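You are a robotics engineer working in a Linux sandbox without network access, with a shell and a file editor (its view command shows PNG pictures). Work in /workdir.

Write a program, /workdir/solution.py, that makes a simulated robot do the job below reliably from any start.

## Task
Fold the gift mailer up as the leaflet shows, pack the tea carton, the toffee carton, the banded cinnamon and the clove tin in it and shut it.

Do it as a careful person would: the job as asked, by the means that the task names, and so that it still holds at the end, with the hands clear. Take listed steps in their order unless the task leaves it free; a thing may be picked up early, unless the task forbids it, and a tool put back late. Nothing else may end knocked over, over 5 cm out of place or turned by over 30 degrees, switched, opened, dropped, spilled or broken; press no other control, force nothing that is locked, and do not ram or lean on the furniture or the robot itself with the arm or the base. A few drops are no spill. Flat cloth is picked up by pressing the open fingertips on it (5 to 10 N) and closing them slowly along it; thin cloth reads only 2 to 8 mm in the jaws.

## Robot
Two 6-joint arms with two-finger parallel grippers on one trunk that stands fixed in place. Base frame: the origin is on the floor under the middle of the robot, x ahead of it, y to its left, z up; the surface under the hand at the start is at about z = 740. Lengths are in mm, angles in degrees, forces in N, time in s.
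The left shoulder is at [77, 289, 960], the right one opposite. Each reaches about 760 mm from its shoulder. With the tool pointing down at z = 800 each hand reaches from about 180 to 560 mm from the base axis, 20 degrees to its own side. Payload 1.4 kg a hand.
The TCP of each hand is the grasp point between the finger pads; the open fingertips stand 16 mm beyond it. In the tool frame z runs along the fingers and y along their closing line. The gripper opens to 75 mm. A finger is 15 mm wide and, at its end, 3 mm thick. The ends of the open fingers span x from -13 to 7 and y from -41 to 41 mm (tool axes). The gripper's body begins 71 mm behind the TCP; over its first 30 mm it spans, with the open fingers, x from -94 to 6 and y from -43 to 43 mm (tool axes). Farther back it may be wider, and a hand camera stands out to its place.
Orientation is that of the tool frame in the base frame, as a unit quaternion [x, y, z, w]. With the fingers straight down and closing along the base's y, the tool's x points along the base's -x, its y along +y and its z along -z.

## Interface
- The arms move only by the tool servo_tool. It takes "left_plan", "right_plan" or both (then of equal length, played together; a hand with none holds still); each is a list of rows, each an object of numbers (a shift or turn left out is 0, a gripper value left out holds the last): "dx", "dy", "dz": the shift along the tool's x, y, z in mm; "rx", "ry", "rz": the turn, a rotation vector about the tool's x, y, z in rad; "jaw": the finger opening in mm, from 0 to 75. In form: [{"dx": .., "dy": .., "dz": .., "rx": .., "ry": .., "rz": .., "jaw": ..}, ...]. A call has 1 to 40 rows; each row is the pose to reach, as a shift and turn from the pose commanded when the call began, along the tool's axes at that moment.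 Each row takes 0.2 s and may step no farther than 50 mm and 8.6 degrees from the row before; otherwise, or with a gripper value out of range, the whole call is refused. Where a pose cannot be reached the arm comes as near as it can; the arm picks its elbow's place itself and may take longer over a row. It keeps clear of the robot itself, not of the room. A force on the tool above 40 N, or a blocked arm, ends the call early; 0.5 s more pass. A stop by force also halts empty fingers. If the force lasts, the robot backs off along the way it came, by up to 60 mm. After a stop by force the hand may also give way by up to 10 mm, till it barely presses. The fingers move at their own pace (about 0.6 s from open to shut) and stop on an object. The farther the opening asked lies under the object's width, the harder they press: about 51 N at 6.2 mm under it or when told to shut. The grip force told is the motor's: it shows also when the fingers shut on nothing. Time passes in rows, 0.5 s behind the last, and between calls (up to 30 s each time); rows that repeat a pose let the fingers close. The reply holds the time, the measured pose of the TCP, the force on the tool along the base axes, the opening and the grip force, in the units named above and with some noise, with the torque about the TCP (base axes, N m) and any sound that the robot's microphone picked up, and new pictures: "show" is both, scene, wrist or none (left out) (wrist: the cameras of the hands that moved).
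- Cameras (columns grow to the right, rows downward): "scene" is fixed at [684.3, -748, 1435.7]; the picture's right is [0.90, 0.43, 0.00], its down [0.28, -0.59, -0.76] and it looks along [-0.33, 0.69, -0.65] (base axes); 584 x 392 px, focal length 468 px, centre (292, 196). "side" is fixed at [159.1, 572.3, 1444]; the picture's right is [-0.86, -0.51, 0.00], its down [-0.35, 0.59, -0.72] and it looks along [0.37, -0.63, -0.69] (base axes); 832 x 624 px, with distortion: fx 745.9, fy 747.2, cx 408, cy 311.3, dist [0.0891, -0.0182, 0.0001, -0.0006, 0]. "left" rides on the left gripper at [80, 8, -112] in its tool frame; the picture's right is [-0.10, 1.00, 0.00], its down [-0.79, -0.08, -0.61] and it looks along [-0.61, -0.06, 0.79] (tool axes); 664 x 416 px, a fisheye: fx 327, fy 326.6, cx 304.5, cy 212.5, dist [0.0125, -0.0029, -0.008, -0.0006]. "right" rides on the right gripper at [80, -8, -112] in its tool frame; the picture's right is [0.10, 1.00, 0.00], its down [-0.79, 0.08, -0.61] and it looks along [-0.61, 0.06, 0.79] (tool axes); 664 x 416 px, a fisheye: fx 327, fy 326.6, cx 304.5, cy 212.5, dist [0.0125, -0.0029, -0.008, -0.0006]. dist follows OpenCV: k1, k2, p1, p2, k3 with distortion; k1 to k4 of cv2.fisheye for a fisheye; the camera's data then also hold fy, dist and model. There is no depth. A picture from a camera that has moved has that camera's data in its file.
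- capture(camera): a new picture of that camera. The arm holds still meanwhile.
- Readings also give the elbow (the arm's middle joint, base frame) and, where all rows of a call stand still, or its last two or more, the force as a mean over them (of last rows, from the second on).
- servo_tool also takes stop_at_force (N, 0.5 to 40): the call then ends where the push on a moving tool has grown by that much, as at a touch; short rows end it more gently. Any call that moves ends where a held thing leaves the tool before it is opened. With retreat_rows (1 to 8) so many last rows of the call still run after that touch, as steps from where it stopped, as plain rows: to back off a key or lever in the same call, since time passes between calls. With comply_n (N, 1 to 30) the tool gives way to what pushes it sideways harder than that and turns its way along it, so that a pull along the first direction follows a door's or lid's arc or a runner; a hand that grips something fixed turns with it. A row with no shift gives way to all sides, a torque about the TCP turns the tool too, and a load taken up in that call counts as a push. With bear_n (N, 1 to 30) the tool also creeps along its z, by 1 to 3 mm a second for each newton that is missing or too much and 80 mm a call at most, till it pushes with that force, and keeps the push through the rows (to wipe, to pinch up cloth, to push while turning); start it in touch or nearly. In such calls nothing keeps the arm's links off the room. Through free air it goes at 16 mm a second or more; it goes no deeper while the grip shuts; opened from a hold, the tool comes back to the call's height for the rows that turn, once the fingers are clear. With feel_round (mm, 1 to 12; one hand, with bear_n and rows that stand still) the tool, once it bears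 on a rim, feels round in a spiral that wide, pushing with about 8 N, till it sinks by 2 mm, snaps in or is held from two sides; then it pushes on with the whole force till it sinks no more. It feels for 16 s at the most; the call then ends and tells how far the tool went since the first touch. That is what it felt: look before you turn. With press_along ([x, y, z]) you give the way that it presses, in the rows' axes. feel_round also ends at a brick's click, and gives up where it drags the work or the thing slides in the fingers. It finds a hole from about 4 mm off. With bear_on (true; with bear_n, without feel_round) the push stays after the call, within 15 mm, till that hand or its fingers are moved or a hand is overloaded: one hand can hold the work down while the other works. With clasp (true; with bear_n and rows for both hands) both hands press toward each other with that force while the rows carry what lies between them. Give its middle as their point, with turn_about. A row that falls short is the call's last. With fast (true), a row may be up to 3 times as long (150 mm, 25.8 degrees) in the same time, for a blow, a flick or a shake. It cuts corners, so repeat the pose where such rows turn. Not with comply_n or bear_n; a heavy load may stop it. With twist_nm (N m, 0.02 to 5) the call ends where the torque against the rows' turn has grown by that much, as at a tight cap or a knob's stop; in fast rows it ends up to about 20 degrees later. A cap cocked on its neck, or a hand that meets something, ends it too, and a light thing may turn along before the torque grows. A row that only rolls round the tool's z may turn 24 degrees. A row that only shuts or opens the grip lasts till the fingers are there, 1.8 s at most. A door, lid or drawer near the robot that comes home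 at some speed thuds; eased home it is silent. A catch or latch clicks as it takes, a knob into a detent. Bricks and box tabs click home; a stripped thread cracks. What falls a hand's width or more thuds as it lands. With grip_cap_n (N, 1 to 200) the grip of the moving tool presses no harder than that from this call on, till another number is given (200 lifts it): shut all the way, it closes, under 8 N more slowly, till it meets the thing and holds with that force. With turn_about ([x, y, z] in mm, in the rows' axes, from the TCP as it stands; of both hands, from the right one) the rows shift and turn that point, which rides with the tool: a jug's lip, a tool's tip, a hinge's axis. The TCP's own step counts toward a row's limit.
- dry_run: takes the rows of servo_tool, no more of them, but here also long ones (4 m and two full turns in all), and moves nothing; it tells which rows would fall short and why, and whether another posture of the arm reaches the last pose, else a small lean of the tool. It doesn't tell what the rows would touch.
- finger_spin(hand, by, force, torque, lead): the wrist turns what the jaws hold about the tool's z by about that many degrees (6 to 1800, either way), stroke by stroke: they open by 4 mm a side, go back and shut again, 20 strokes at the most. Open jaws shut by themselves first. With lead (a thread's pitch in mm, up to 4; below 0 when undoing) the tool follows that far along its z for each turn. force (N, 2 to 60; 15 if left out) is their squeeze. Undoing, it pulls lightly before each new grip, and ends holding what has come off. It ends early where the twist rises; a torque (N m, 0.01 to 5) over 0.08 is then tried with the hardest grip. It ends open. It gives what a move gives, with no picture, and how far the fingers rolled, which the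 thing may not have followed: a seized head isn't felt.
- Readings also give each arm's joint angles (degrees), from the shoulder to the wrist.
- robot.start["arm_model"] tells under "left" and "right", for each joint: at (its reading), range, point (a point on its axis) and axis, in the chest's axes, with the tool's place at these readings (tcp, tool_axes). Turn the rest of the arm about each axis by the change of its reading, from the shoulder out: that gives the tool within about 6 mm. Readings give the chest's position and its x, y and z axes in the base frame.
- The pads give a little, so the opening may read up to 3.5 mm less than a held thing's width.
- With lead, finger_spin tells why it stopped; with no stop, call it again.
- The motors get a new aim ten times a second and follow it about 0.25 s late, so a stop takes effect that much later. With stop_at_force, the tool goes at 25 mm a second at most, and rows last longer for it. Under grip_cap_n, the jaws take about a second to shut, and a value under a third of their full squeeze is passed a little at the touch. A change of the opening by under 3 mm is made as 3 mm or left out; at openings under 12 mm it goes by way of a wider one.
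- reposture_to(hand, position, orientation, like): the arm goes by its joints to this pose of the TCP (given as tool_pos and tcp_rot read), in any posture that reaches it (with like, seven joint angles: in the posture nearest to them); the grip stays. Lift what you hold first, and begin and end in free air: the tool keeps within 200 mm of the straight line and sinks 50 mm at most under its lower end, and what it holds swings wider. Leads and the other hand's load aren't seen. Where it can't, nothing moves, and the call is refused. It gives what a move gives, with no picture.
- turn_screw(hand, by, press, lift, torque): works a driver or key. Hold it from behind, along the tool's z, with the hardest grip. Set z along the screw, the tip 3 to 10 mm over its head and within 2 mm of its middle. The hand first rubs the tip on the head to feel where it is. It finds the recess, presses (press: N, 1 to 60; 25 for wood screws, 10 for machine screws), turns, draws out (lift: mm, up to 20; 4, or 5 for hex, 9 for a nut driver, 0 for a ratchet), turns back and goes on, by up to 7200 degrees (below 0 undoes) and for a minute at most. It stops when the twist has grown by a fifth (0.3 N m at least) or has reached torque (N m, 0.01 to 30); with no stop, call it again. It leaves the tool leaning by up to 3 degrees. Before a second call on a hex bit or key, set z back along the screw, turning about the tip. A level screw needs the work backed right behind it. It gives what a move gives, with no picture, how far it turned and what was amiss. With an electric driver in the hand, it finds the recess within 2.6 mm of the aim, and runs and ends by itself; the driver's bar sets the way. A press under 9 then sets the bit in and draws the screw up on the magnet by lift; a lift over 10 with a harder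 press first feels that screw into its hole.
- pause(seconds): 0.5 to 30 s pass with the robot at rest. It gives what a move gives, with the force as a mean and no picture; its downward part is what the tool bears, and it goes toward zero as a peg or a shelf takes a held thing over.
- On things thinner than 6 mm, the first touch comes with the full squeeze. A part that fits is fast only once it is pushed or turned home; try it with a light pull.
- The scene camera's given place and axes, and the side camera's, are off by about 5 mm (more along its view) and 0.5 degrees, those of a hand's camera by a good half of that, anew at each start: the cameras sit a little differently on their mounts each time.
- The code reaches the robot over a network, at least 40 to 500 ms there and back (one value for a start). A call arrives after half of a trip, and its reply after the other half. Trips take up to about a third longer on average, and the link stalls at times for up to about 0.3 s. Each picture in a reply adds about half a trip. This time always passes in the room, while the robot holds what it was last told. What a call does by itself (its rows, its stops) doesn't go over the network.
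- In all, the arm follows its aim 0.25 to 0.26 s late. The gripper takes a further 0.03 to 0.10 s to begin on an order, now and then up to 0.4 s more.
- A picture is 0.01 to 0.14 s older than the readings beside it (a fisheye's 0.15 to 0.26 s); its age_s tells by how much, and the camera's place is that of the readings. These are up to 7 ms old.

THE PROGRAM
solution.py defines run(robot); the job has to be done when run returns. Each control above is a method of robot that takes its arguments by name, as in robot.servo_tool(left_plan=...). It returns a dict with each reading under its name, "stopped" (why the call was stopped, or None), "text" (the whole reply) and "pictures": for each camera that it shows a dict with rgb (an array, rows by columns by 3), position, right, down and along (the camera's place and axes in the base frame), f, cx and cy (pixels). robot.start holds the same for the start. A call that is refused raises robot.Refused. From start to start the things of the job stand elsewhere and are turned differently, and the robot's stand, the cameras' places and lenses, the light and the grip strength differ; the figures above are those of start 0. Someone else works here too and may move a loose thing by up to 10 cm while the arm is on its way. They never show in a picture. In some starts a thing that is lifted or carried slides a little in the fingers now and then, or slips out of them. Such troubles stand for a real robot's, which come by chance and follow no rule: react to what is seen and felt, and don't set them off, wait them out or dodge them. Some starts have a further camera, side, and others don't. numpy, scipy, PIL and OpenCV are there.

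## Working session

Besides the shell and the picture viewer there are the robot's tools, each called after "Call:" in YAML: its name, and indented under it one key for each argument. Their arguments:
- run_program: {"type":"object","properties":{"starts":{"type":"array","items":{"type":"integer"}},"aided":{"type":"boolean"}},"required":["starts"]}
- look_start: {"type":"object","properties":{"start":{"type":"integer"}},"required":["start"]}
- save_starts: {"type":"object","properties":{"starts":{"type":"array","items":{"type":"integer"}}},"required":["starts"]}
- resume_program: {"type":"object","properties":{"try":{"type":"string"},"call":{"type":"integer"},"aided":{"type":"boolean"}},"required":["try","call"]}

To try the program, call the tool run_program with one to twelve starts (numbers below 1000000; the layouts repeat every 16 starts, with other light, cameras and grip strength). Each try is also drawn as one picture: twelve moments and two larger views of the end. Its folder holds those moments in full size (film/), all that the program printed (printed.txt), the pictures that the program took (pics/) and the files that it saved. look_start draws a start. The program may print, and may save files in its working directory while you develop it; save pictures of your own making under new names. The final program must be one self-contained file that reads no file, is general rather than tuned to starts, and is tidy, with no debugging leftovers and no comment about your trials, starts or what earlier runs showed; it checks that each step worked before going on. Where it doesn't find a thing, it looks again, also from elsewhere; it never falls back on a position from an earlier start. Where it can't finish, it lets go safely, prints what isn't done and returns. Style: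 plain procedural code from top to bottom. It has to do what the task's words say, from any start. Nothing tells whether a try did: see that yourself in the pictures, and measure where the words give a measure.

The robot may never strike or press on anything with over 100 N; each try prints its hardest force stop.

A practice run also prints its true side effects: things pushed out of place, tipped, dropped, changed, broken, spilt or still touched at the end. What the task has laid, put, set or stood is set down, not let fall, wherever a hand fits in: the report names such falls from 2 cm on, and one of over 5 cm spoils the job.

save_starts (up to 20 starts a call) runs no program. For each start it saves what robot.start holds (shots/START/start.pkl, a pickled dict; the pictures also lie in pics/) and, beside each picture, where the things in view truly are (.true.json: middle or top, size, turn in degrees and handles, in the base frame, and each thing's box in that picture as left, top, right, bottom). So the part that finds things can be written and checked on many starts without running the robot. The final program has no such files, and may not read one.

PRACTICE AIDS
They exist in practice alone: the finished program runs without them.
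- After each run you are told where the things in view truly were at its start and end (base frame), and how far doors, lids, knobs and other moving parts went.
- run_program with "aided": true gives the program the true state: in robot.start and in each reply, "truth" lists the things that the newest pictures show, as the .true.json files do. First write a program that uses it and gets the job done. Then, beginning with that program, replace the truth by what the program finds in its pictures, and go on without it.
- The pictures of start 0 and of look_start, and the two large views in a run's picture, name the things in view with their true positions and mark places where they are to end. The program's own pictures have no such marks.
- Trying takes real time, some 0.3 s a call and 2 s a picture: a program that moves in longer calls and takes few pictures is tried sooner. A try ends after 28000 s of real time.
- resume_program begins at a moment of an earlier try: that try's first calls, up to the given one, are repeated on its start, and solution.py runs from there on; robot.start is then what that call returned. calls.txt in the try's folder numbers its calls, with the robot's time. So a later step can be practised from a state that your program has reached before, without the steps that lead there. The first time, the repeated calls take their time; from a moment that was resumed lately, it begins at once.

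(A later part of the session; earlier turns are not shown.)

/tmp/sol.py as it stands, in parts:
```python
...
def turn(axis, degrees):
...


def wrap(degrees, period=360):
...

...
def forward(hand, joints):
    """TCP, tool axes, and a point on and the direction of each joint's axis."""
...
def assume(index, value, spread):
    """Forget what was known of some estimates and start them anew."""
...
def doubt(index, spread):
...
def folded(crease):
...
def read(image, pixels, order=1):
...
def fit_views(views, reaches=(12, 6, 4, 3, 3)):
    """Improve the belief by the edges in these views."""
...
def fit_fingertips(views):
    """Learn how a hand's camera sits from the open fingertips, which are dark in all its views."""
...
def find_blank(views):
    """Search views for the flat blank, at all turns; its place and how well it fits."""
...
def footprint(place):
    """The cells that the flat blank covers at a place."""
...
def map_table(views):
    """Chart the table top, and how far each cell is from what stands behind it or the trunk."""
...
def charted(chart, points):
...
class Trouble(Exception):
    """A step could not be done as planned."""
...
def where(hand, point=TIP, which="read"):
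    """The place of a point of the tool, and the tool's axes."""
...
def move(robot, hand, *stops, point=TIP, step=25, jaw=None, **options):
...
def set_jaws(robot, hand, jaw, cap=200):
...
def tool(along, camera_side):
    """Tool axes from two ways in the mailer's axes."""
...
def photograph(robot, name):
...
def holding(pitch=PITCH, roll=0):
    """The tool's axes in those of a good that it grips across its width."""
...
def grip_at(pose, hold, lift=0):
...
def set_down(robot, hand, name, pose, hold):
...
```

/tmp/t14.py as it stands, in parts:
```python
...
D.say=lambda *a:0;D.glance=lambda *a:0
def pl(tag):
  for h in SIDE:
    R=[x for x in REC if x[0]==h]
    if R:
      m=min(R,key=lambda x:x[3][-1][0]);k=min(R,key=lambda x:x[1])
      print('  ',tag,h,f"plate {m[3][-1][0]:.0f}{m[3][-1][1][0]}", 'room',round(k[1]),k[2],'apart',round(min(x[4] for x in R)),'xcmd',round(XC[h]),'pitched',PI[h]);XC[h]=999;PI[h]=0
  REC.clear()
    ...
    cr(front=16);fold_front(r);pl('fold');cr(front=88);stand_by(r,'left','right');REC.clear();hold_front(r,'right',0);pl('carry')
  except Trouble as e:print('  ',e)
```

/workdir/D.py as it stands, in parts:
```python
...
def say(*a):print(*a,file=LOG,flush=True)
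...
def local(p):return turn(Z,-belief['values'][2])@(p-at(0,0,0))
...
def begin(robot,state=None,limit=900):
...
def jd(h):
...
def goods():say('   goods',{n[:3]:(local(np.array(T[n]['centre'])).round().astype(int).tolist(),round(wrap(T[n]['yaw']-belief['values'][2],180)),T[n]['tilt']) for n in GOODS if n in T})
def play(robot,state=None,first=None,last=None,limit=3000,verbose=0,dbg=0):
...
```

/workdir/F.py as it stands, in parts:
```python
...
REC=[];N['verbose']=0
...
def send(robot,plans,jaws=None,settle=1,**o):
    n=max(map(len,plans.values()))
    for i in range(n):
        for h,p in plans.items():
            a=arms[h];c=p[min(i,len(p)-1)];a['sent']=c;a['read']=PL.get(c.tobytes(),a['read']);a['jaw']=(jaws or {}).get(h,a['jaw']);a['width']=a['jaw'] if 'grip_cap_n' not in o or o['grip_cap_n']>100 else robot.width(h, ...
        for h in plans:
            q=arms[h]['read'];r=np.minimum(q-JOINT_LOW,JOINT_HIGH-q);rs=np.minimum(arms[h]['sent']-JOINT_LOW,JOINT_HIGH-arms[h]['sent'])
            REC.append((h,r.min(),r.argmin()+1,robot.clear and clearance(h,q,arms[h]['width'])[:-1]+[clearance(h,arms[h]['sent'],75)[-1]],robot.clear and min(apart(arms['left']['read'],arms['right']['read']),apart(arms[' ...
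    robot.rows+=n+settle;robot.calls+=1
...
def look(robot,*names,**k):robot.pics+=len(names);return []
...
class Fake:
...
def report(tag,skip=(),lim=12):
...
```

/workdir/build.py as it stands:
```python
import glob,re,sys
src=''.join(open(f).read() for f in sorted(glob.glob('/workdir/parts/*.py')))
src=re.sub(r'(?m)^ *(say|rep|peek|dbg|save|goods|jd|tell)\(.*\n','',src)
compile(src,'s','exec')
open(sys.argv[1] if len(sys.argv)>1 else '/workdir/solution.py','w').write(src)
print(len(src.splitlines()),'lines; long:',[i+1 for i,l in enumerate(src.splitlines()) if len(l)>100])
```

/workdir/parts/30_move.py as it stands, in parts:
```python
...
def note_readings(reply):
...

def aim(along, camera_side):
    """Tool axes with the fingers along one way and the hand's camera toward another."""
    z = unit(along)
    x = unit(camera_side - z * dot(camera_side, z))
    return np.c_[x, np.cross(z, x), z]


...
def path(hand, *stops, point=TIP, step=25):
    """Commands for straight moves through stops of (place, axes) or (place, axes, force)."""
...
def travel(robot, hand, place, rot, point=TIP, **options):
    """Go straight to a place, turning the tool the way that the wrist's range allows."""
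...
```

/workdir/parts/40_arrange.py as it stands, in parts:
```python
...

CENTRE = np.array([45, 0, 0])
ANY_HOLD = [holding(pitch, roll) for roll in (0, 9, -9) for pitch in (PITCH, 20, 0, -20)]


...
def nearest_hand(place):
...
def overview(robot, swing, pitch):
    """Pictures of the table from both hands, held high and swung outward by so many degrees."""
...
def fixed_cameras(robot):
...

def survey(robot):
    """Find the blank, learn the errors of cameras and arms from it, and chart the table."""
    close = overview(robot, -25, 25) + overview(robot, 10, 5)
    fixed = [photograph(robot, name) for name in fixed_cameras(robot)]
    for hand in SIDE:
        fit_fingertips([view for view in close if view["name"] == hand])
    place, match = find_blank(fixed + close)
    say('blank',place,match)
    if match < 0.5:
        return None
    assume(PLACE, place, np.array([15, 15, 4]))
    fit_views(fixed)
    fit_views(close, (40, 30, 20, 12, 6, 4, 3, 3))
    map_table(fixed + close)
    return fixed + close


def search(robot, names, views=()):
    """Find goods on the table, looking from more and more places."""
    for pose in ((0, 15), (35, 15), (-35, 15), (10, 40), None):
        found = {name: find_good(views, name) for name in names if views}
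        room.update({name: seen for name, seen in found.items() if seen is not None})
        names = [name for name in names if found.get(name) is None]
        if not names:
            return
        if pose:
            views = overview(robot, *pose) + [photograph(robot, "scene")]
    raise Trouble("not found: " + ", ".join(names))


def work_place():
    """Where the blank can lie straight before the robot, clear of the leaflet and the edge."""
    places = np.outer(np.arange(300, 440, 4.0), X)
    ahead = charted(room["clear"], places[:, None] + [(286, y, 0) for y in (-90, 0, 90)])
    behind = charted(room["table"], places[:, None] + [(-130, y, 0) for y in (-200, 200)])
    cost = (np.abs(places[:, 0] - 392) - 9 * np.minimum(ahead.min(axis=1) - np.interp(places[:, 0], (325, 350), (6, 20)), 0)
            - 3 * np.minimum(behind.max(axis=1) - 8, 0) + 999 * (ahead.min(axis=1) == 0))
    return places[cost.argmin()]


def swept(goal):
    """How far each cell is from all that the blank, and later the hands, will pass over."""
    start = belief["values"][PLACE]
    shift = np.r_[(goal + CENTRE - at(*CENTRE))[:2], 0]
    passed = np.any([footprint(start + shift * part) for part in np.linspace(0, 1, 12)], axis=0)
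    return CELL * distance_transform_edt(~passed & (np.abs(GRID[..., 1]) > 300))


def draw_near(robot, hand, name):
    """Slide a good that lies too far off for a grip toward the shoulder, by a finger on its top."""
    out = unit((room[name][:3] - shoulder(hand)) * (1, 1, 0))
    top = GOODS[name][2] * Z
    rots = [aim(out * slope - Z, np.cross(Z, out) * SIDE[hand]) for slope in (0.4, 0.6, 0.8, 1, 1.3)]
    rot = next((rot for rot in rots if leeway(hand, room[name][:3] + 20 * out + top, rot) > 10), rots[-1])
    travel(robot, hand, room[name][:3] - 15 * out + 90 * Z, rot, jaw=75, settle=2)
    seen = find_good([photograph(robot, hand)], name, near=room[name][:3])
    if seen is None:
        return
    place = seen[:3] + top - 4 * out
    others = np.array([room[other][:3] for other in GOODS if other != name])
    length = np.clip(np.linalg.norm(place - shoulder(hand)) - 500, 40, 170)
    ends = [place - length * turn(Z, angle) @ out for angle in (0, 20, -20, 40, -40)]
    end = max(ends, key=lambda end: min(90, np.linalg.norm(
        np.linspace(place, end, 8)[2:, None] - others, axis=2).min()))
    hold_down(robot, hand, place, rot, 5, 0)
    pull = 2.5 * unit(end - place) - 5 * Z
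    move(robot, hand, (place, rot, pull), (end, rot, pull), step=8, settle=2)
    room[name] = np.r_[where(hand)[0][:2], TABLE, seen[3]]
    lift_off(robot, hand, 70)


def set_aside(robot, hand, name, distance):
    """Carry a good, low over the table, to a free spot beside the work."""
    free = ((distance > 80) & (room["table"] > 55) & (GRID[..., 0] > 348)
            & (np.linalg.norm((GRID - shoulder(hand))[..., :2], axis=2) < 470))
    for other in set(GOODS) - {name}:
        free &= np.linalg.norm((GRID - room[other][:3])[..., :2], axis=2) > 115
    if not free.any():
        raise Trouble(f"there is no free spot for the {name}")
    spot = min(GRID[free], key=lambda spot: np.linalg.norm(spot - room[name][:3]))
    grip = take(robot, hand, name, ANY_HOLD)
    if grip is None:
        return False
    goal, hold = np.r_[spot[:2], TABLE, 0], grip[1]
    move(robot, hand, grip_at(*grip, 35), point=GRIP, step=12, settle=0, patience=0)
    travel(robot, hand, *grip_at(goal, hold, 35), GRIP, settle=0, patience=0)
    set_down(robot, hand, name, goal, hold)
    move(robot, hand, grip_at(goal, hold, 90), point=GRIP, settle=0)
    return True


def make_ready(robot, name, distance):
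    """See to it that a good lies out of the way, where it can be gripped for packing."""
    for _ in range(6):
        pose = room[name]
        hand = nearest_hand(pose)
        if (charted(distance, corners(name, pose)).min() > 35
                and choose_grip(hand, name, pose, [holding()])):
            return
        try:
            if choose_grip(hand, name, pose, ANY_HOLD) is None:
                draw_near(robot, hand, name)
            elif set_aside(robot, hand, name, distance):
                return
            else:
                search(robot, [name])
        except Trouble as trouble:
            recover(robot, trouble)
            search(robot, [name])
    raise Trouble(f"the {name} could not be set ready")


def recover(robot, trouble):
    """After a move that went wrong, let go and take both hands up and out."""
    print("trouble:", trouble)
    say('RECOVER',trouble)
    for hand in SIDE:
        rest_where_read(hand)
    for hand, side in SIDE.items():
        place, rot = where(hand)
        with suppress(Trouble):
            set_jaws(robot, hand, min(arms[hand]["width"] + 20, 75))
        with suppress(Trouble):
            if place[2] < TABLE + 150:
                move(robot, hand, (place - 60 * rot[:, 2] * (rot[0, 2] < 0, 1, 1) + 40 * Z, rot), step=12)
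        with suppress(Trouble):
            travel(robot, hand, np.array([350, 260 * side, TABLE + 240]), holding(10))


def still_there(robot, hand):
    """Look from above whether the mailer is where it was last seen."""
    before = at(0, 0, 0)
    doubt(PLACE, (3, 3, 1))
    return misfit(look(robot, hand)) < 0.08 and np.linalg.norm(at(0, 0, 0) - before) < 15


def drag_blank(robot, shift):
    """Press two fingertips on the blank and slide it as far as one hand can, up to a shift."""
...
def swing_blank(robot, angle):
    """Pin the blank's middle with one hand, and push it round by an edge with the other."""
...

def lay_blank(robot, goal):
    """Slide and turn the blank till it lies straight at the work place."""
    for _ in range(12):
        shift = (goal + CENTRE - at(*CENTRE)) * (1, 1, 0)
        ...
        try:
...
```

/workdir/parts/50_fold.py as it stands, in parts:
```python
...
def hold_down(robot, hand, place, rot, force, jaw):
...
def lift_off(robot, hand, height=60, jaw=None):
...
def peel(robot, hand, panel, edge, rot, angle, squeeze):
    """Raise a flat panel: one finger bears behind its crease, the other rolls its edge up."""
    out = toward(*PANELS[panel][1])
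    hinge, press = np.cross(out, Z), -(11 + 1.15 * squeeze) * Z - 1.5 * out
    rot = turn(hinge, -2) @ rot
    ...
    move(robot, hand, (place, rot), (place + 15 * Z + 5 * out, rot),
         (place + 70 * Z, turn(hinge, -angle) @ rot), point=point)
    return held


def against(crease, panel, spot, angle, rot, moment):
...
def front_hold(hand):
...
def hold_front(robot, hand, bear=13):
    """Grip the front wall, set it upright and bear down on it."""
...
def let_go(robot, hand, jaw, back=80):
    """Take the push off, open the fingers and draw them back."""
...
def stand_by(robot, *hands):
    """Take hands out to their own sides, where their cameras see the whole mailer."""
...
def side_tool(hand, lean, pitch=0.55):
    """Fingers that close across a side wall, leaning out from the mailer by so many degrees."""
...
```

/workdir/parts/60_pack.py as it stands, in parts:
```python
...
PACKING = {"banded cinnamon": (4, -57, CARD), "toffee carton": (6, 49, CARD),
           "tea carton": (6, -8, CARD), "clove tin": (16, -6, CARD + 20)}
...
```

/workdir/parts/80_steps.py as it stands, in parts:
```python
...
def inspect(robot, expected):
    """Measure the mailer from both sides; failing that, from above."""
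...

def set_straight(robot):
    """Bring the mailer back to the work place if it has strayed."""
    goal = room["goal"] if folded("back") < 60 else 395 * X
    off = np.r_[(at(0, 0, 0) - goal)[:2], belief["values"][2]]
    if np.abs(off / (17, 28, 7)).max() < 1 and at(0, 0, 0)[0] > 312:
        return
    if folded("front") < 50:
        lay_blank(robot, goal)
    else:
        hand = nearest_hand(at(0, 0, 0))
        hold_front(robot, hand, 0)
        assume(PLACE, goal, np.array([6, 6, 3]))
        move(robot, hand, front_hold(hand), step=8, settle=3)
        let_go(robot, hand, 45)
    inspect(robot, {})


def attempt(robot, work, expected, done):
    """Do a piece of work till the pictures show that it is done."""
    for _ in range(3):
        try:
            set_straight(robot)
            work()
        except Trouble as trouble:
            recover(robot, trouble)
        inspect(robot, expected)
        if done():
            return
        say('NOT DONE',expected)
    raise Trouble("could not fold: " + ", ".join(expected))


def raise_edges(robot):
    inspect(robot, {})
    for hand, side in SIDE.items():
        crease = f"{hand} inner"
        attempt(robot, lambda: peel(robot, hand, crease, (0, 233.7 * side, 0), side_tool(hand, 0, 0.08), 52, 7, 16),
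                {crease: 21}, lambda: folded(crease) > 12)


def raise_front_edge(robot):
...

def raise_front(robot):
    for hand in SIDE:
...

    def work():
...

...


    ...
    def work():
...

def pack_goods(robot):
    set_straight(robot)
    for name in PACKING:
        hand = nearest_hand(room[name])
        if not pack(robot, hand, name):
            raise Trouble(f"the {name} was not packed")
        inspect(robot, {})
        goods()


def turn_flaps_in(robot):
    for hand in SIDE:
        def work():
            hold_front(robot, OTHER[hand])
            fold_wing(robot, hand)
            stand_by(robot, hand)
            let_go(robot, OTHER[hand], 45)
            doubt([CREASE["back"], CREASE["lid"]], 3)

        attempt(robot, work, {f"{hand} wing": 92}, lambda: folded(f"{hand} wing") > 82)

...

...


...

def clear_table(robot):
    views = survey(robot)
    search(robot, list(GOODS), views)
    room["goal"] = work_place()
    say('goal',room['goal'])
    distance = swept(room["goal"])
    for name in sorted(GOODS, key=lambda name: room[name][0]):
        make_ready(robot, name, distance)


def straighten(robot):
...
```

```bash
cd /workdir
python - <<'E'
def sub(f,a,b):
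    s=open(f).read();assert a in s,(f,a);open(f,'w').write(s.replace(a,b))
def between(f,a,b,new):
    s=open(f).read();i=s.index(a);j=s.index(b,i);open(f,'w').write(s[:i]+new+s[j:])
f='parts/50_fold.py'
sub(f,"-(11 + 1.15 * squeeze) * Z - 1.5 * out","-(11 + 1.15 * squeeze) * (Z + 0.17 * out)")
sub(f,"""         (place + 70 * Z, turn(hinge, -angle) @ rot), point=point)
    return held
""","""         (place + 70 * Z, turn(hinge, -angle) @ rot), point=point)
    if not held:
        raise Trouble(f"the fingers slipped off the {panel} wall")
""")
f='parts/40_arrange.py'
between(f,'def survey','def search','''def survey(robot):
    """Find the blank, learn the errors of cameras and arms from it, and chart the table."""
    close = overview(robot, -25, 25)
    for pose in ((10, 5), (35, 20), (-5, 45)):
        close += overview(robot, *pose)
        fixed = [photograph(robot, name) for name in fixed_cameras(robot)]
        place, match = find_blank(fixed + close)
        say('blank',place,match)
        if match > 0.5:
            break
    else:
        raise Trouble("the mailer's blank was not found")
    for hand in SIDE:
        fit_fingertips([view for view in close if view["name"] == hand])
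    assume(PLACE, place, np.array([15, 15, 4]))
    fit_views(fixed)
    fit_views(close, (40, 30, 20, 12, 6, 4, 3, 3))
    map_table(fixed + close)
    return fixed + close


''')
between(f,'def work_place','def draw_near','''def work_place():
    """Where the blank's middle can lie before the robot, clear of the leaflet and the edge."""
    places = np.outer(np.arange(348, 484, 4.0), X)
    ahead = charted(room["clear"], places[:, None] + [(241, y, 0) for y in (-90, 0, 90)]).min(axis=1)
    behind = charted(room["table"], places[:, None] + [(-175, y, 0) for y in (-200, 200)]).max(axis=1)
    cost = (np.abs(places[:, 0] - WORK) + 9 * np.maximum(16 - ahead, 0)
            + 3 * np.maximum(8 - behind, 0) + 999 * (ahead == 0))
    return places[cost.argmin()]


def astray():
    """The shift and turn that would bring the mailer to its place, and how much is too much.

    Close to the trunk the flat blank lies askew, which leaves a hand room at its front edge.
    As the walls rise, the lid draws back from the leaflet and the mailer can move out.
    """
    ahead, yaw = room["middle"][0], 28 * (room["middle"][0] < WORK - 26)
    if folded("front") > 50:
        ahead, yaw = WORK if folded("back") > 60 else min(ahead + 24, max(ahead, WORK)), 0
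    shift = (ahead * X - at(*CENTRE)) * (1, 1, 0)
    return shift, wrap(yaw - belief["values"][2]), np.interp(ahead, (365, WORK), (7, 11))


def swept():
    """How far each cell is from all that the blank, and later the hands, will pass over."""
    start, shift = belief["values"][PLACE], astray()[0]
    passed = np.any([footprint(start + shift * part) for part in np.linspace(0, 1, 12)], axis=0)
    return CELL * distance_transform_edt(~passed & (np.abs(GRID[..., 1]) > 300))


''')
sub(f,"CENTRE = np.array([45, 0, 0])\n","CENTRE = np.array([45, 0, 0])\nWORK = 438\n")
between(f,'def lay_blank','        except Trouble','''def lay_blank(robot):
    """Slide and turn the blank till it lies at the work place."""
    for _ in range(12):
        shift, angle, slack = astray()
        try:
            if np.linalg.norm(shift / (slack, 18, 1)) > 1 + (abs(angle) > 3) * (shift[0] > -slack):
                drag_blank(robot, shift)
            elif abs(angle) > 3:
                swing_blank(robot, angle)
            else:
                return
''')
f='parts/80_steps.py'
between(f,'def set_straight','def raise_front(','''def set_straight(robot):
    """Bring the mailer back to the work place if it has strayed."""
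    shift, angle, slack = astray()
    if abs(shift[0]) < 1.5 * slack and abs(shift[1]) < 28 and abs(angle) < 7:
        return
    if folded("front") < 50:
        lay_blank(robot)
    else:
        hand, yaw = nearest_hand(at(-56.5, 0, 0)), belief["values"][2] + angle
        place = at(*CENTRE) + shift - turn(Z, yaw) @ CENTRE
        hold_front(robot, hand, 0)
        assume(PLACE, (*place[:2], yaw), np.array([6, 6, 3]))
        move(robot, hand, front_hold(hand), step=8, settle=3)
        let_go(robot, hand, 45)
    inspect(robot, {})


def attempt(robot, work, expected, done):
    """Do a piece of work till the pictures show that it is done."""
    for _ in range(3):
        try:
            set_straight(robot)
            work()
            inspect(robot, expected)
        except Trouble as trouble:
            recover(robot, trouble)
            inspect(robot, {crease: folded(crease) for crease in expected})
        if done():
            return
        say('NOT DONE',expected)
    raise Trouble("could not fold: " + ", ".join(expected))


def raise_front_edge(robot):
    squeezes = iter((10, 13, 8))
    stand_by(robot, "left", "right")
    attempt(robot, lambda: peel(robot, "right", "front", (-119.2, -65, 0),
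                                tool((0, 0.12, -1), (0, -1, 0)), 44, next(squeezes)),
            {"front": 16}, lambda: folded("front") > 10)


def raise_side_edges(robot):
    for hand, side in SIDE.items():
        crease, squeezes = f"{hand} inner", iter((7, 10, 7))
        attempt(robot, lambda: peel(robot, hand, crease, (0, 233.7 * side, 0),
                                    side_tool(hand, 0, 0.08), 52, next(squeezes)),
                {crease: 21}, lambda: folded(crease) > 12)


''')
between(f,'def clear_table','STEPS','''def clear_table(robot):
    search(robot, list(GOODS), survey(robot))
    room["middle"] = work_place()
    say('goal',room['middle'])
    distance = swept()
    for name in sorted(GOODS, key=lambda name: room[name][0]):
        make_ready(robot, name, distance)


''')
s=open(f).read();s=s[:s.index('STEPS = ')]+'''STEPS = [clear_table, lay_blank, raise_front_edge, raise_front, raise_side_edges, raise_back,
         turn_ears_in, roll_sides, pack_goods, turn_flaps_in, shut]
''';open(f,'w').write(s)
sub('parts/40_arrange.py','''def lay_blank(robot):''','''def lay_blank(robot):''')
E
sed -i 's/^for cx,cy,yaw in(.*/for cx,cy,yaw in((438,0,0),(400,0,0),(350,0,28),(359,-25,28),(359,25,28),(410,0,28)):/' /tmp/t14.py
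sed -i 's/^def pl(tag):/Fake.width=lambda s,h,j:66 if j==50 else max(j,2.5)\ndef pl(tag):/' /tmp/t14.py
cat >> /tmp/t14.py <<'E'
for x in(335,393):
  r=Fake(x,0,0,front=88,back=28,lfe=-15,rfe=-15);stand_by(r,'left','right');REC.clear()
  for h,s in SIDE.items():
    peel(r,h,h+' inner',(0,233.7*s,0),side_tool(h,0,.08),52,7);stand_by(r,h);R=list(REC);pl('strip');REC.extend(R);report('strip',lim=25)
E
python /tmp/t14.py
```

```text
[393.   0.] 0
   sb left plate 158c room 20 4 apart 356 xcmd 313 pitched 0
   sb right plate 158c room 20 4 apart 356 xcmd 313 pitched 0
   the fingers slipped off the front wall
[355.   0.] 0
   sb left plate 134c room 20 4 apart 356 xcmd 305 pitched 0
   sb right plate 134c room 20 4 apart 356 xcmd 234 pitched 2
   the fingers slipped off the front wall
[310.3 -21.1] 28
   sb left plate 51f room 20 3 apart 355 xcmd 176 pitched 0
   sb right plate 180c room 4 4 apart 355 xcmd 200 pitched 8
   the fingers slipped off the front wall
[319.3 -46.1] 28
   sb left plate 57f room 19 3 apart 354 xcmd 185 pitched 0
   sb right plate 180c room 3 4 apart 354 xcmd 197 pitched 10
   the fingers slipped off the front wall
[319.3   3.9] 28
   sb left plate 57f room 21 4 apart 355 xcmd 184 pitched 0
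   sb right plate 180c room 3 4 apart 355 xcmd 204 pitched 4
   the fingers slipped off the front wall
[370.3 -21.1] 28
   sb left plate 85f room 21 4 apart 354 xcmd 236 pitched 0
   sb right plate 182c room 4 4 apart 354 xcmd 206 pitched 12
   the fingers slipped off the front wallTraceback (most recent call last):
  File "/tmp/t14.py", line 32, in <module>
    peel(r,h,h+' inner',(0,233.7*s,0),side_tool(h,0,.08),52,7);stand_by(r,h);R=list(REC);pl('strip');REC.extend(R);report('strip',lim=25)
    ~~~~^^^^^^^^^^^^^^^^^^^^^^^^^^^^^^^^^^^^^^^^^^^^^^^^^^^^^^
  File "/workdir/parts/50_fold.py", line 42, in peel
    raise Trouble(f"the fingers slipped off the {panel} wall")
D.Trouble: the fingers slipped off the left inner wall
```

```bash
cd /workdir && sed -i "s/a\['width'\]=a\['jaw'\] if 'grip_cap_n' not in o or o\['grip_cap_n'\]>100 else robot.width(h,a\['jaw'\])/a['width']=robot.width(h,a['jaw'])/" F.py && python /tmp/t14.py 2>&1 | grep -v '^   sb'
```

```text
[393.   0.] 0
   front right plate 105b room 3 4 apart 139 xcmd 234 pitched 2
   fold left plate 161c room 21 4 apart 40 xcmd 331 pitched 0
   fold right plate 93f room 19 4 apart 36 xcmd 258 pitched 0
   carry right plate 136c room 32 4 apart 233 xcmd 291 pitched 0
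[355.   0.] 0
   front right plate 69b room 10 4 apart 136 xcmd 200 pitched 0
   fold left plate 135c room 29 4 apart 40 xcmd 296 pitched 0
   fold right plate 55f room 26 3 apart 36 xcmd 220 pitched 0
   carry right plate 103c room 32 4 apart 233 xcmd 253 pitched 0
[310.3 -21.1] 28
   front right plate 39b room 3 4 apart 168 xcmd 197 pitched 8
   fold left plate 40c room 19 3 apart 39 xcmd 185 pitched 0
   fold right plate 36f room 3 4 apart 37 xcmd 206 pitched 2
   carry right plate 90f room 6 4 apart 233 xcmd 241 pitched 8
[319.3 -46.1] 28
   front right plate 46b room 4 4 apart 171 xcmd 204 pitched 10
   fold left plate 43c room 19 3 apart 42 xcmd 199 pitched 0
   fold right plate 45f room 3 4 apart 37 xcmd 215 pitched 4
   carry right plate 99f room 3 6 apart 233 xcmd 250 pitched 10
[319.3   3.9] 28
   front right plate 48b room 3 4 apart 164 xcmd 206 pitched 4
   fold left plate 44c room 21 3 apart 39 xcmd 195 pitched 0
   fold right plate 45f room 3 4 apart 37 xcmd 215 pitched 4
   carry right plate 99f room 4 4 apart 233 xcmd 249 pitched 4
[370.3 -21.1] 28
   front right plate 92f room 3 4 apart 169 xcmd 251 pitched 12
   fold left plate 69c room 24 3 apart 42 xcmd 250 pitched 0
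   fold right plate 96f room 3 4 apart 37 xcmd 266 pitched 12
   carry right plate 150f room 5 6 apart 233 xcmd 301 pitched 12
   strip left plate 68c room 17 4 apart 184 xcmd 232 pitched 0
strip l n=78 room 17(J4) apart 184 | base finger 24@56 | back finger 17@56 | lbe finger 18@56 | lo finger 8@56 | lt finger 20@41 | li finger 17@28 | table finger 11@56
   strip right plate 68c room 17 4 apart 186 xcmd 302 pitched 0
strip r n=78 room 17(J4) apart 186 | base finger 24@56 | back finger 17@56 | rbe finger 18@56 | ro finger 8@56 | rt finger 20@41 | ri finger 17@28 | table finger 11@56
   strip left plate 124c room 11 4 apart 187 xcmd 313 pitched 0
strip l n=78 room 11(J4) apart 187 | base finger 24@50 | back finger 17@50 | lbe finger 18@50 | lo finger 8@50 | lt finger 20@40 | li finger 17@28 | table finger 11@50
   strip right plate 124c room 11 4 apart 190 xcmd 313 pitched 0
strip r n=78 room 11(J4) apart 190 | base finger 24@50 | back finger 17@50 | rbe finger 18@50 | ro finger 8@50 | rt finger 20@40 | ri finger 17@28 | table finger 11@50
```

```bash
cd /workdir && python - <<'E'
def sub(f,a,b):
    s=open(f).read();assert a in s,(f,a);open(f,'w').write(s.replace(a,b))
sub('parts/40_arrange.py','''    ahead, yaw = room["middle"][0], 28 * (room["middle"][0] < WORK - 26)
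''','''    ahead = room["middle"][0]
    yaw = np.interp(ahead, (360, 408), (33, 0))
''')
sub('parts/80_steps.py','(-119.2, -65, 0)','(-119.2, -70, 0)')
sub('parts/30_move.py','''def aim(along''','''def take_up_command(robot, hand):
    """Give an arm in free air its command outright, as a move that fell short leaves it unknown."""
    joints = arms[hand]["sent"]
    position, rot = forward(hand, joints)[:2]
    note_readings(robot.reposture_to(
        hand=hand, position=position.tolist(), like=np.insert(joints, 2, 0).tolist(),
        orientation=Rotation.from_matrix(rot).as_quat().tolist()))


def aim(along''')
E
cat > solution.py <<'E'
import sys; sys.path.insert(0,'/workdir')
from D import *
import D
def run(robot):
    raw=robot;robot=begin(robot,limit=300);h='right';N['verbose']=0
    rot=tool((0,.2,-1),(0,-1,0))
    travel(robot,h,np.array([300,-200,800.]),rot);jd(h)
    take_up_command(robot,h);jd(h);say(N['clock'])
    travel(robot,h,np.array([300,-160,820.]),rot);jd(h)
    hold_down(robot,h,np.array([280,-220,740.]),rot,10,0);jd(h)
    try:move(robot,h,(np.array([280,-220,740.]),rot,np.array([-6,0,-24.])))
    except Trouble as e:say(e)
    say(raw.pause(seconds=1)['text'][:1500])
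    jd(h)
    lift_off(robot,h,100);jd(h)
    travel(robot,h,np.array([350,-260,940.]),rot);jd(h)
    take_up_command(robot,h);jd(h);say(N['clock'])
    travel(robot,h,np.array([300,-160,820.]),rot);jd(h)
E
```

```text
(no output)
```

Call:
run_program:
  starts: [4]

```text
start 4: the program ran to its end; ended at 23 s after 11 calls; force stops 0; side effects: none; picture: runs/080_start4/film.png
truly, at the start (base frame, mm): gift mailer middle [456.0, -7.0, 741.0], turned -88.0 degrees; tea carton middle [565.0, 373.0, 750.0], turned 68.0 degrees; gift mailer inside top [460.0, -7.0, 743.0], turned -88.0 degrees; toffee carton middle [311.0, 275.0, 749.0], turned 109.0 degrees; banded cinnamon middle [339.0, -291.0, 749.0], turned 128.0 degrees; clove tin middle [448.0, -308.0, 749.0], turned 89.0 degrees; gift mailer left front ear middle [364.0, 114.0, 741.0], turned to -0.0 degrees (shut 90.0, open 0.0); gift mailer left inner wall middle [447.0, 197.0, 741.0], turned to 0.0 degrees (shut 90.0, open 0.0); gift mailer left wall top middle [449.0, 163.0, 741.0], turned to 0.0 degrees (shut 90.0, open 0.0); gift mailer right front ear middle [375.0, -135.0, 741.0], turned to -0.0 degrees (shut 90.0, open 0.0); gift mailer left outer wall middle [450.0, 128.0, 741.0], turned to -0.0 degrees (shut 90.0, open 0.0); gift mailer front wall middle [368.0, -11.0, 741.0], turned to 0.0 degrees (shut 90.0, open 0.0); gift mailer right outer wall middle [462.0, -142.0, 741.0], turned to -0.0 degrees (shut 90.0, open 0.0); gift mailer right wall top middle [463.0, -176.0, 741.0], turned to 0.0 degrees (shut 90.0, open 0.0); gift mailer right inner wall middle [465.0, -211.0, 741.0], turned to 0.0 degrees (shut 90.0, open 0.0); gift mailer left back ear middle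 [537.0, 122.0, 741.0], turned to 0.0 degrees (shut 90.0, open 0.0)
truly, at the end (base frame, mm): gift mailer middle [456.0, -7.0, 741.0], turned -88.0 degrees; tea carton middle [565.0, 373.0, 750.0], turned 68.0 degrees; gift mailer inside top [460.0, -7.0, 743.0], turned -88.0 degrees; toffee carton middle [311.0, 275.0, 749.0], turned 109.0 degrees; banded cinnamon middle [339.0, -291.0, 749.0], turned 128.0 degrees; clove tin middle [448.0, -308.0, 749.0], turned 89.0 degrees; gift mailer right front ear middle [375.0, -135.0, 741.0], turned to -0.0 degrees (shut 90.0, open 0.0); gift mailer right outer wall middle [462.0, -142.0, 741.0], turned to -0.0 degrees (shut 90.0, open 0.0); gift mailer right wall top middle [463.0, -176.0, 741.0], turned to 0.0 degrees (shut 90.0, open 0.0); gift mailer front wall middle [368.0, -11.0, 741.0], turned to 0.0 degrees (shut 90.0, open 0.0); gift mailer right inner wall middle [465.0, -211.0, 741.0], turned to 0.0 degrees (shut 90.0, open 0.0); gift mailer left front ear middle [364.0, 114.0, 741.0], turned to -0.0 degrees (shut 90.0, open 0.0); gift mailer left inner wall middle [447.0, 197.0, 741.0], turned to 0.0 degrees (shut 90.0, open 0.0); gift mailer left wall top middle [449.0, 163.0, 741.0], turned to 0.0 degrees (shut 90.0, open 0.0); gift mailer left outer wall middle [450.0, 128.0, 741.0], turned to -0.0 degrees (shut 90.0, open 0.0); gift mailer right back ear middle [548.0, -128.0, 741.0], turned to 0.0 degrees (shut 90.0, open 0.0)
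truly, parts that move: gift mailer left front ear turns from 90 (shut) to 0 (open) degrees: -0 at the start, -0 to -0 on the way, -0 at the end; gift mailer left inner wall turns from 90 (shut) to 0 (open) degrees: 0 at the start, 0 to 0 on the way, 0 at the end; gift mailer left wall top turns from 90 (shut) to 0 (open) degrees: 0 at the start, 0 to 0 on the way, 0 at the end; gift mailer right front ear turns from 90 (shut) to 0 (open) degrees: -0 at the start, -0 to -0 on the way, -0 at the end; gift mailer left outer wall turns from 90 (shut) to 0 (open) degrees: -0 at the start, -0 to -0 on the way, -0 at the end; gift mailer front wall turns from 90 (shut) to 0 (open) degrees: 0 at the start, 0 to 0 on the way, 0 at the end; gift mailer right outer wall turns from 90 (shut) to 0 (open) degrees: -0 at the start, -0 to -0 on the way, -0 at the end; gift mailer right wall top turns from 90 (shut) to 0 (open) degrees: 0 at the start, 0 to 0 on the way, 0 at the end
```

```bash
cd /workdir && cat runs/080_start4/log.txt | grep -v '^left\|^chest' | cut -c1-300
```

```text
      dq r [-0.1  0.1 -0.   0.  -0.4 -0.5] tau [-18.  14.  -4.   0.  -6.  -9.] q [ 23.8   9.1 134.3  32.1  79.9 -65.4]
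      dq r [-0.1  0.1 -0.   0.  -0.4 -0.5] tau [-18.  14.  -4.   0.  -6.  -9.] q [ 23.8   9.1 134.3  32.1  79.9 -65.4]
5.6
      dq r [-0.1 -0.1 -0.3  0.2  0.1 -0.1] tau [ -8. -13. -41.   4.   2.  -1.] q [ 31.5   9.8 128.1  36.6  80.4 -58. ]
      dq r [-0.   2.2  0.6 -0.3 -0.4 -0.1] tau [ -1. 312.  88.  -6.  -7.  -2.] q [ 21.2  16.  145.2  15.1  79.4 -68.3]
clock: 14.6
right_tool_pos: [267.7, -228.4, 752.6]
right_tcp_rot: [-0.703, 0.705, 0.082, 0.05]
right_force: [2.6, -0.2, 27.2]
right_mean force: [3.3, 0.47, 26.31]
right_moment: [0.0, -0.33, 0.03]
right_grip_width: 0.0
right_grasp_force: 43.6
right_joint angles: [21.3, 16.8, 0.0, 145.2, 16.4, 79.1, -68.3]
right_elbow: [149.9, -265.0, 1213.1]
      dq r [ 0.2  4.5  3.9  7.  -2.8  1.3] tau [ 33. 623. 548. 122. -50.  23.] q [ 21.3  16.8 145.2  16.4  79.1 -68.3]
      dq r [ 0.3  0.2 -0.4  0.2  0.   0.5] tau [ 41.  24. -54.   3.   1.   8.] q [ 20.9  -2.5 135.2  42.9  79.3 -68.9]
      dq r [-0.2  0.1 -0.8  0.4 -0.5 -0.3] tau [ -34.   18. -114.    7.   -9.   -5.] q [  9.1   4.5 105.1  69.2  79.2 -80.7]
      dq r [-0.1 -0.3 -0.2  0.1 -0.5 -0.2] tau [-20. -37. -30.   1.  -9.  -3.] q [  9.    4.9 104.5  69.5  79.2 -80.8]
20.7
      dq r [-0.3  0.   0.4 -0.8  0.3  0.1] tau [-36.   1.  62. -14.   5.   1.] q [ 31.7   9.7 127.7  37.3  80.2 -58.1]
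```

```bash
cd /workdir && python - <<'E'
def sub(f,a,b):
    s=open(f).read();assert a in s,(f,a);open(f,'w').write(s.replace(a,b))
def between(f,a,b,new):
    s=open(f).read();i=s.index(a);j=s.index(b,i);open(f,'w').write(s[:i]+new+s[j:])
f='parts/40_arrange.py'
between(f,'def recover','def still_there','''def recover(robot, trouble):
    """After a move that went wrong, set down what is held, let go and take both hands away."""
    print("trouble:", trouble)
    say('RECOVER',trouble)
    for hand, side in SIDE.items():
        place, rot = where(hand)
        with suppress(Trouble):
            if arms[hand]["jaw"] == 0 and arms[hand]["width"] > 20:
                place[2] = TABLE + 8
            move(robot, hand, (place, rot), step=8, settle=2)
        with suppress(Trouble):
            set_jaws(robot, hand, min(arms[hand]["width"] + 20, 75))
        with suppress(Trouble):
            if place[2] < TABLE + 150:
                back = 60 * rot[:, 2] * (rot[0, 2] < 0, 1, 1)
                move(robot, hand, (place - back + 40 * Z, rot), step=12)
        with suppress(Trouble):
            travel(robot, hand, np.array([350, 260 * side, TABLE + 240]), holding(10))
        with suppress(robot.Refused):
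            take_up_command(robot, hand)


''')
sub(f,'''def make_ready(robot, name, distance):
    """See to it that a good lies out of the way, where it can be gripped for packing."""
''','''def make_ready(robot, name):
    """See to it that a good lies out of the way, where it can be gripped for packing."""
    distance = swept()
''')
sub(f,'''    move(robot, hand, grip_at(*grip, 35), point=GRIP, step=12, settle=0, patience=0)
    travel(robot, hand, *grip_at(goal, hold, 35), GRIP, settle=0, patience=0)
''','''    move(robot, hand, grip_at(*grip, 32), point=GRIP, step=12, settle=0, patience=0)
    travel(robot, hand, *grip_at(goal, hold, 32), GRIP, settle=0, patience=0)
''')
f='parts/80_steps.py'
sub(f,'''    distance = swept()
    for name in sorted(GOODS, key=lambda name: room[name][0]):
        make_ready(robot, name, distance)''','''    for name in sorted(GOODS, key=lambda name: room[name][0]):
        make_ready(robot, name)''')
between(f,'def pack_goods','def turn_flaps_in','''def pack_goods(robot):
    for name in PACKING:
        for _ in range(4):
            try:
                set_straight(robot)
                make_ready(robot, name)
                pack(robot, nearest_hand(room[name]), name)
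            except Trouble as trouble:
                recover(robot, trouble)
            search(robot, [name], inspect(robot, {}))
            goods()
            say('   found',name,local(room[name][:3]),room[name][3])
            if packed(name):
                break
        else:
            raise Trouble(f"the {name} could not be packed")


''')
f='parts/60_pack.py'
s=open(f).read();s=s[:s.index('def pack')]+'''def packed(name):
    place = (room[name][:3] - at(0, 0, 0)) @ turn(Z, belief["values"][2])
    return abs(place[0]) < 60 and abs(place[1]) < 104


def pack(robot, hand, name):
    """Take a good, carry it low to the mailer's side, lift it over the wall and lay it in."""
    grip = take(robot, hand, name, [holding()])
    if grip is None:
        return
    spot = np.array(PACKING[name])
    hold = holding(roll=spot[1] / 7)

    def pose(x, y, z):
        return np.r_[at(x, y, z), belief["values"][2]]

    def carry(*stops):
        move(robot, hand, *[grip_at(pose(*stop), hold) for stop in stops], point=GRIP, patience=0)

    beside = 205 * SIDE[hand]
    move(robot, hand, grip_at(*grip, 32), point=GRIP, step=12, settle=0, patience=0)
    travel(robot, hand, *grip_at(pose(0, beside, 32), hold), GRIP, settle=0, patience=0)
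    carry((0, beside, 70), (0, 0.8 * beside, 80), (*spot[:2], 80), (*spot[:2], 80))
    doubt(PLACE, (2, 2, 1))
    look(robot, hand)
    carry((*spot[:2], 70))
    set_down(robot, hand, name, pose(*spot), hold)
    move(robot, hand, grip_at(pose(*spot[:2], 85), hold), point=GRIP, settle=0)
    move(robot, hand, grip_at(pose(0, beside, 100), hold), point=GRIP, step=35, jaw=75)
''';open(f,'w').write(s)
E
cat > /tmp/t15.py <<'E'
import sys;sys.path.insert(0,'/workdir')
from F import *
D.say=lambda *a:0;D.glance=lambda *a:0
r=Fake(393,0,0,front=90,back=90,lfe=90,rfe=90,lbe=90,rbe=90,lo=90,ro=90,lt=90,rt=90,li=90,ri=90)
for n in PACKING:
 for h,s in SIDE.items():
  stand_by(r,'left','right');REC.clear()
  def take(robot,hand,name,holds):
    p=np.array([400,390*s,740,0.]);travel(robot,hand,*grip_at(p,holds[0]),GRIP,jaw=GOODS[name][1]);return p,holds[0]
  D.take=take;pack(r,h,n);report(n[:3],skip=('table',),lim=8)
E
python /tmp/t15.py
cat > solution.py <<'E'
import sys; sys.path.insert(0,'/workdir')
from D import *
def run(robot):
    play(robot,limit=5400)
E
```

```text
ban l n=64 room 29(J3) apart 61 | front body 7@44 | rt finger 6@45 | ri finger 5@45
ban r n=57 room 31(J3) apart 132 | front body 7@40 | rt finger 6@41 | ri finger 5@41
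tof l n=57 room 31(J3) apart 127 | lfe finger 3@41 | lo finger 5@41 | lt finger 2@41 | li finger -1@41
tof r n=64 room 29(J3) apart 67 | lfe finger 3@45 | lo finger 5@45 | lt finger 2@45 | li finger -1@45
tea l n=61 room 30(J3) apart 92
tea r n=60 room 31(J3) apart 102
clo l n=58 room 30(J3) apart 96
clo r n=57 room 31(J3) apart 103
```

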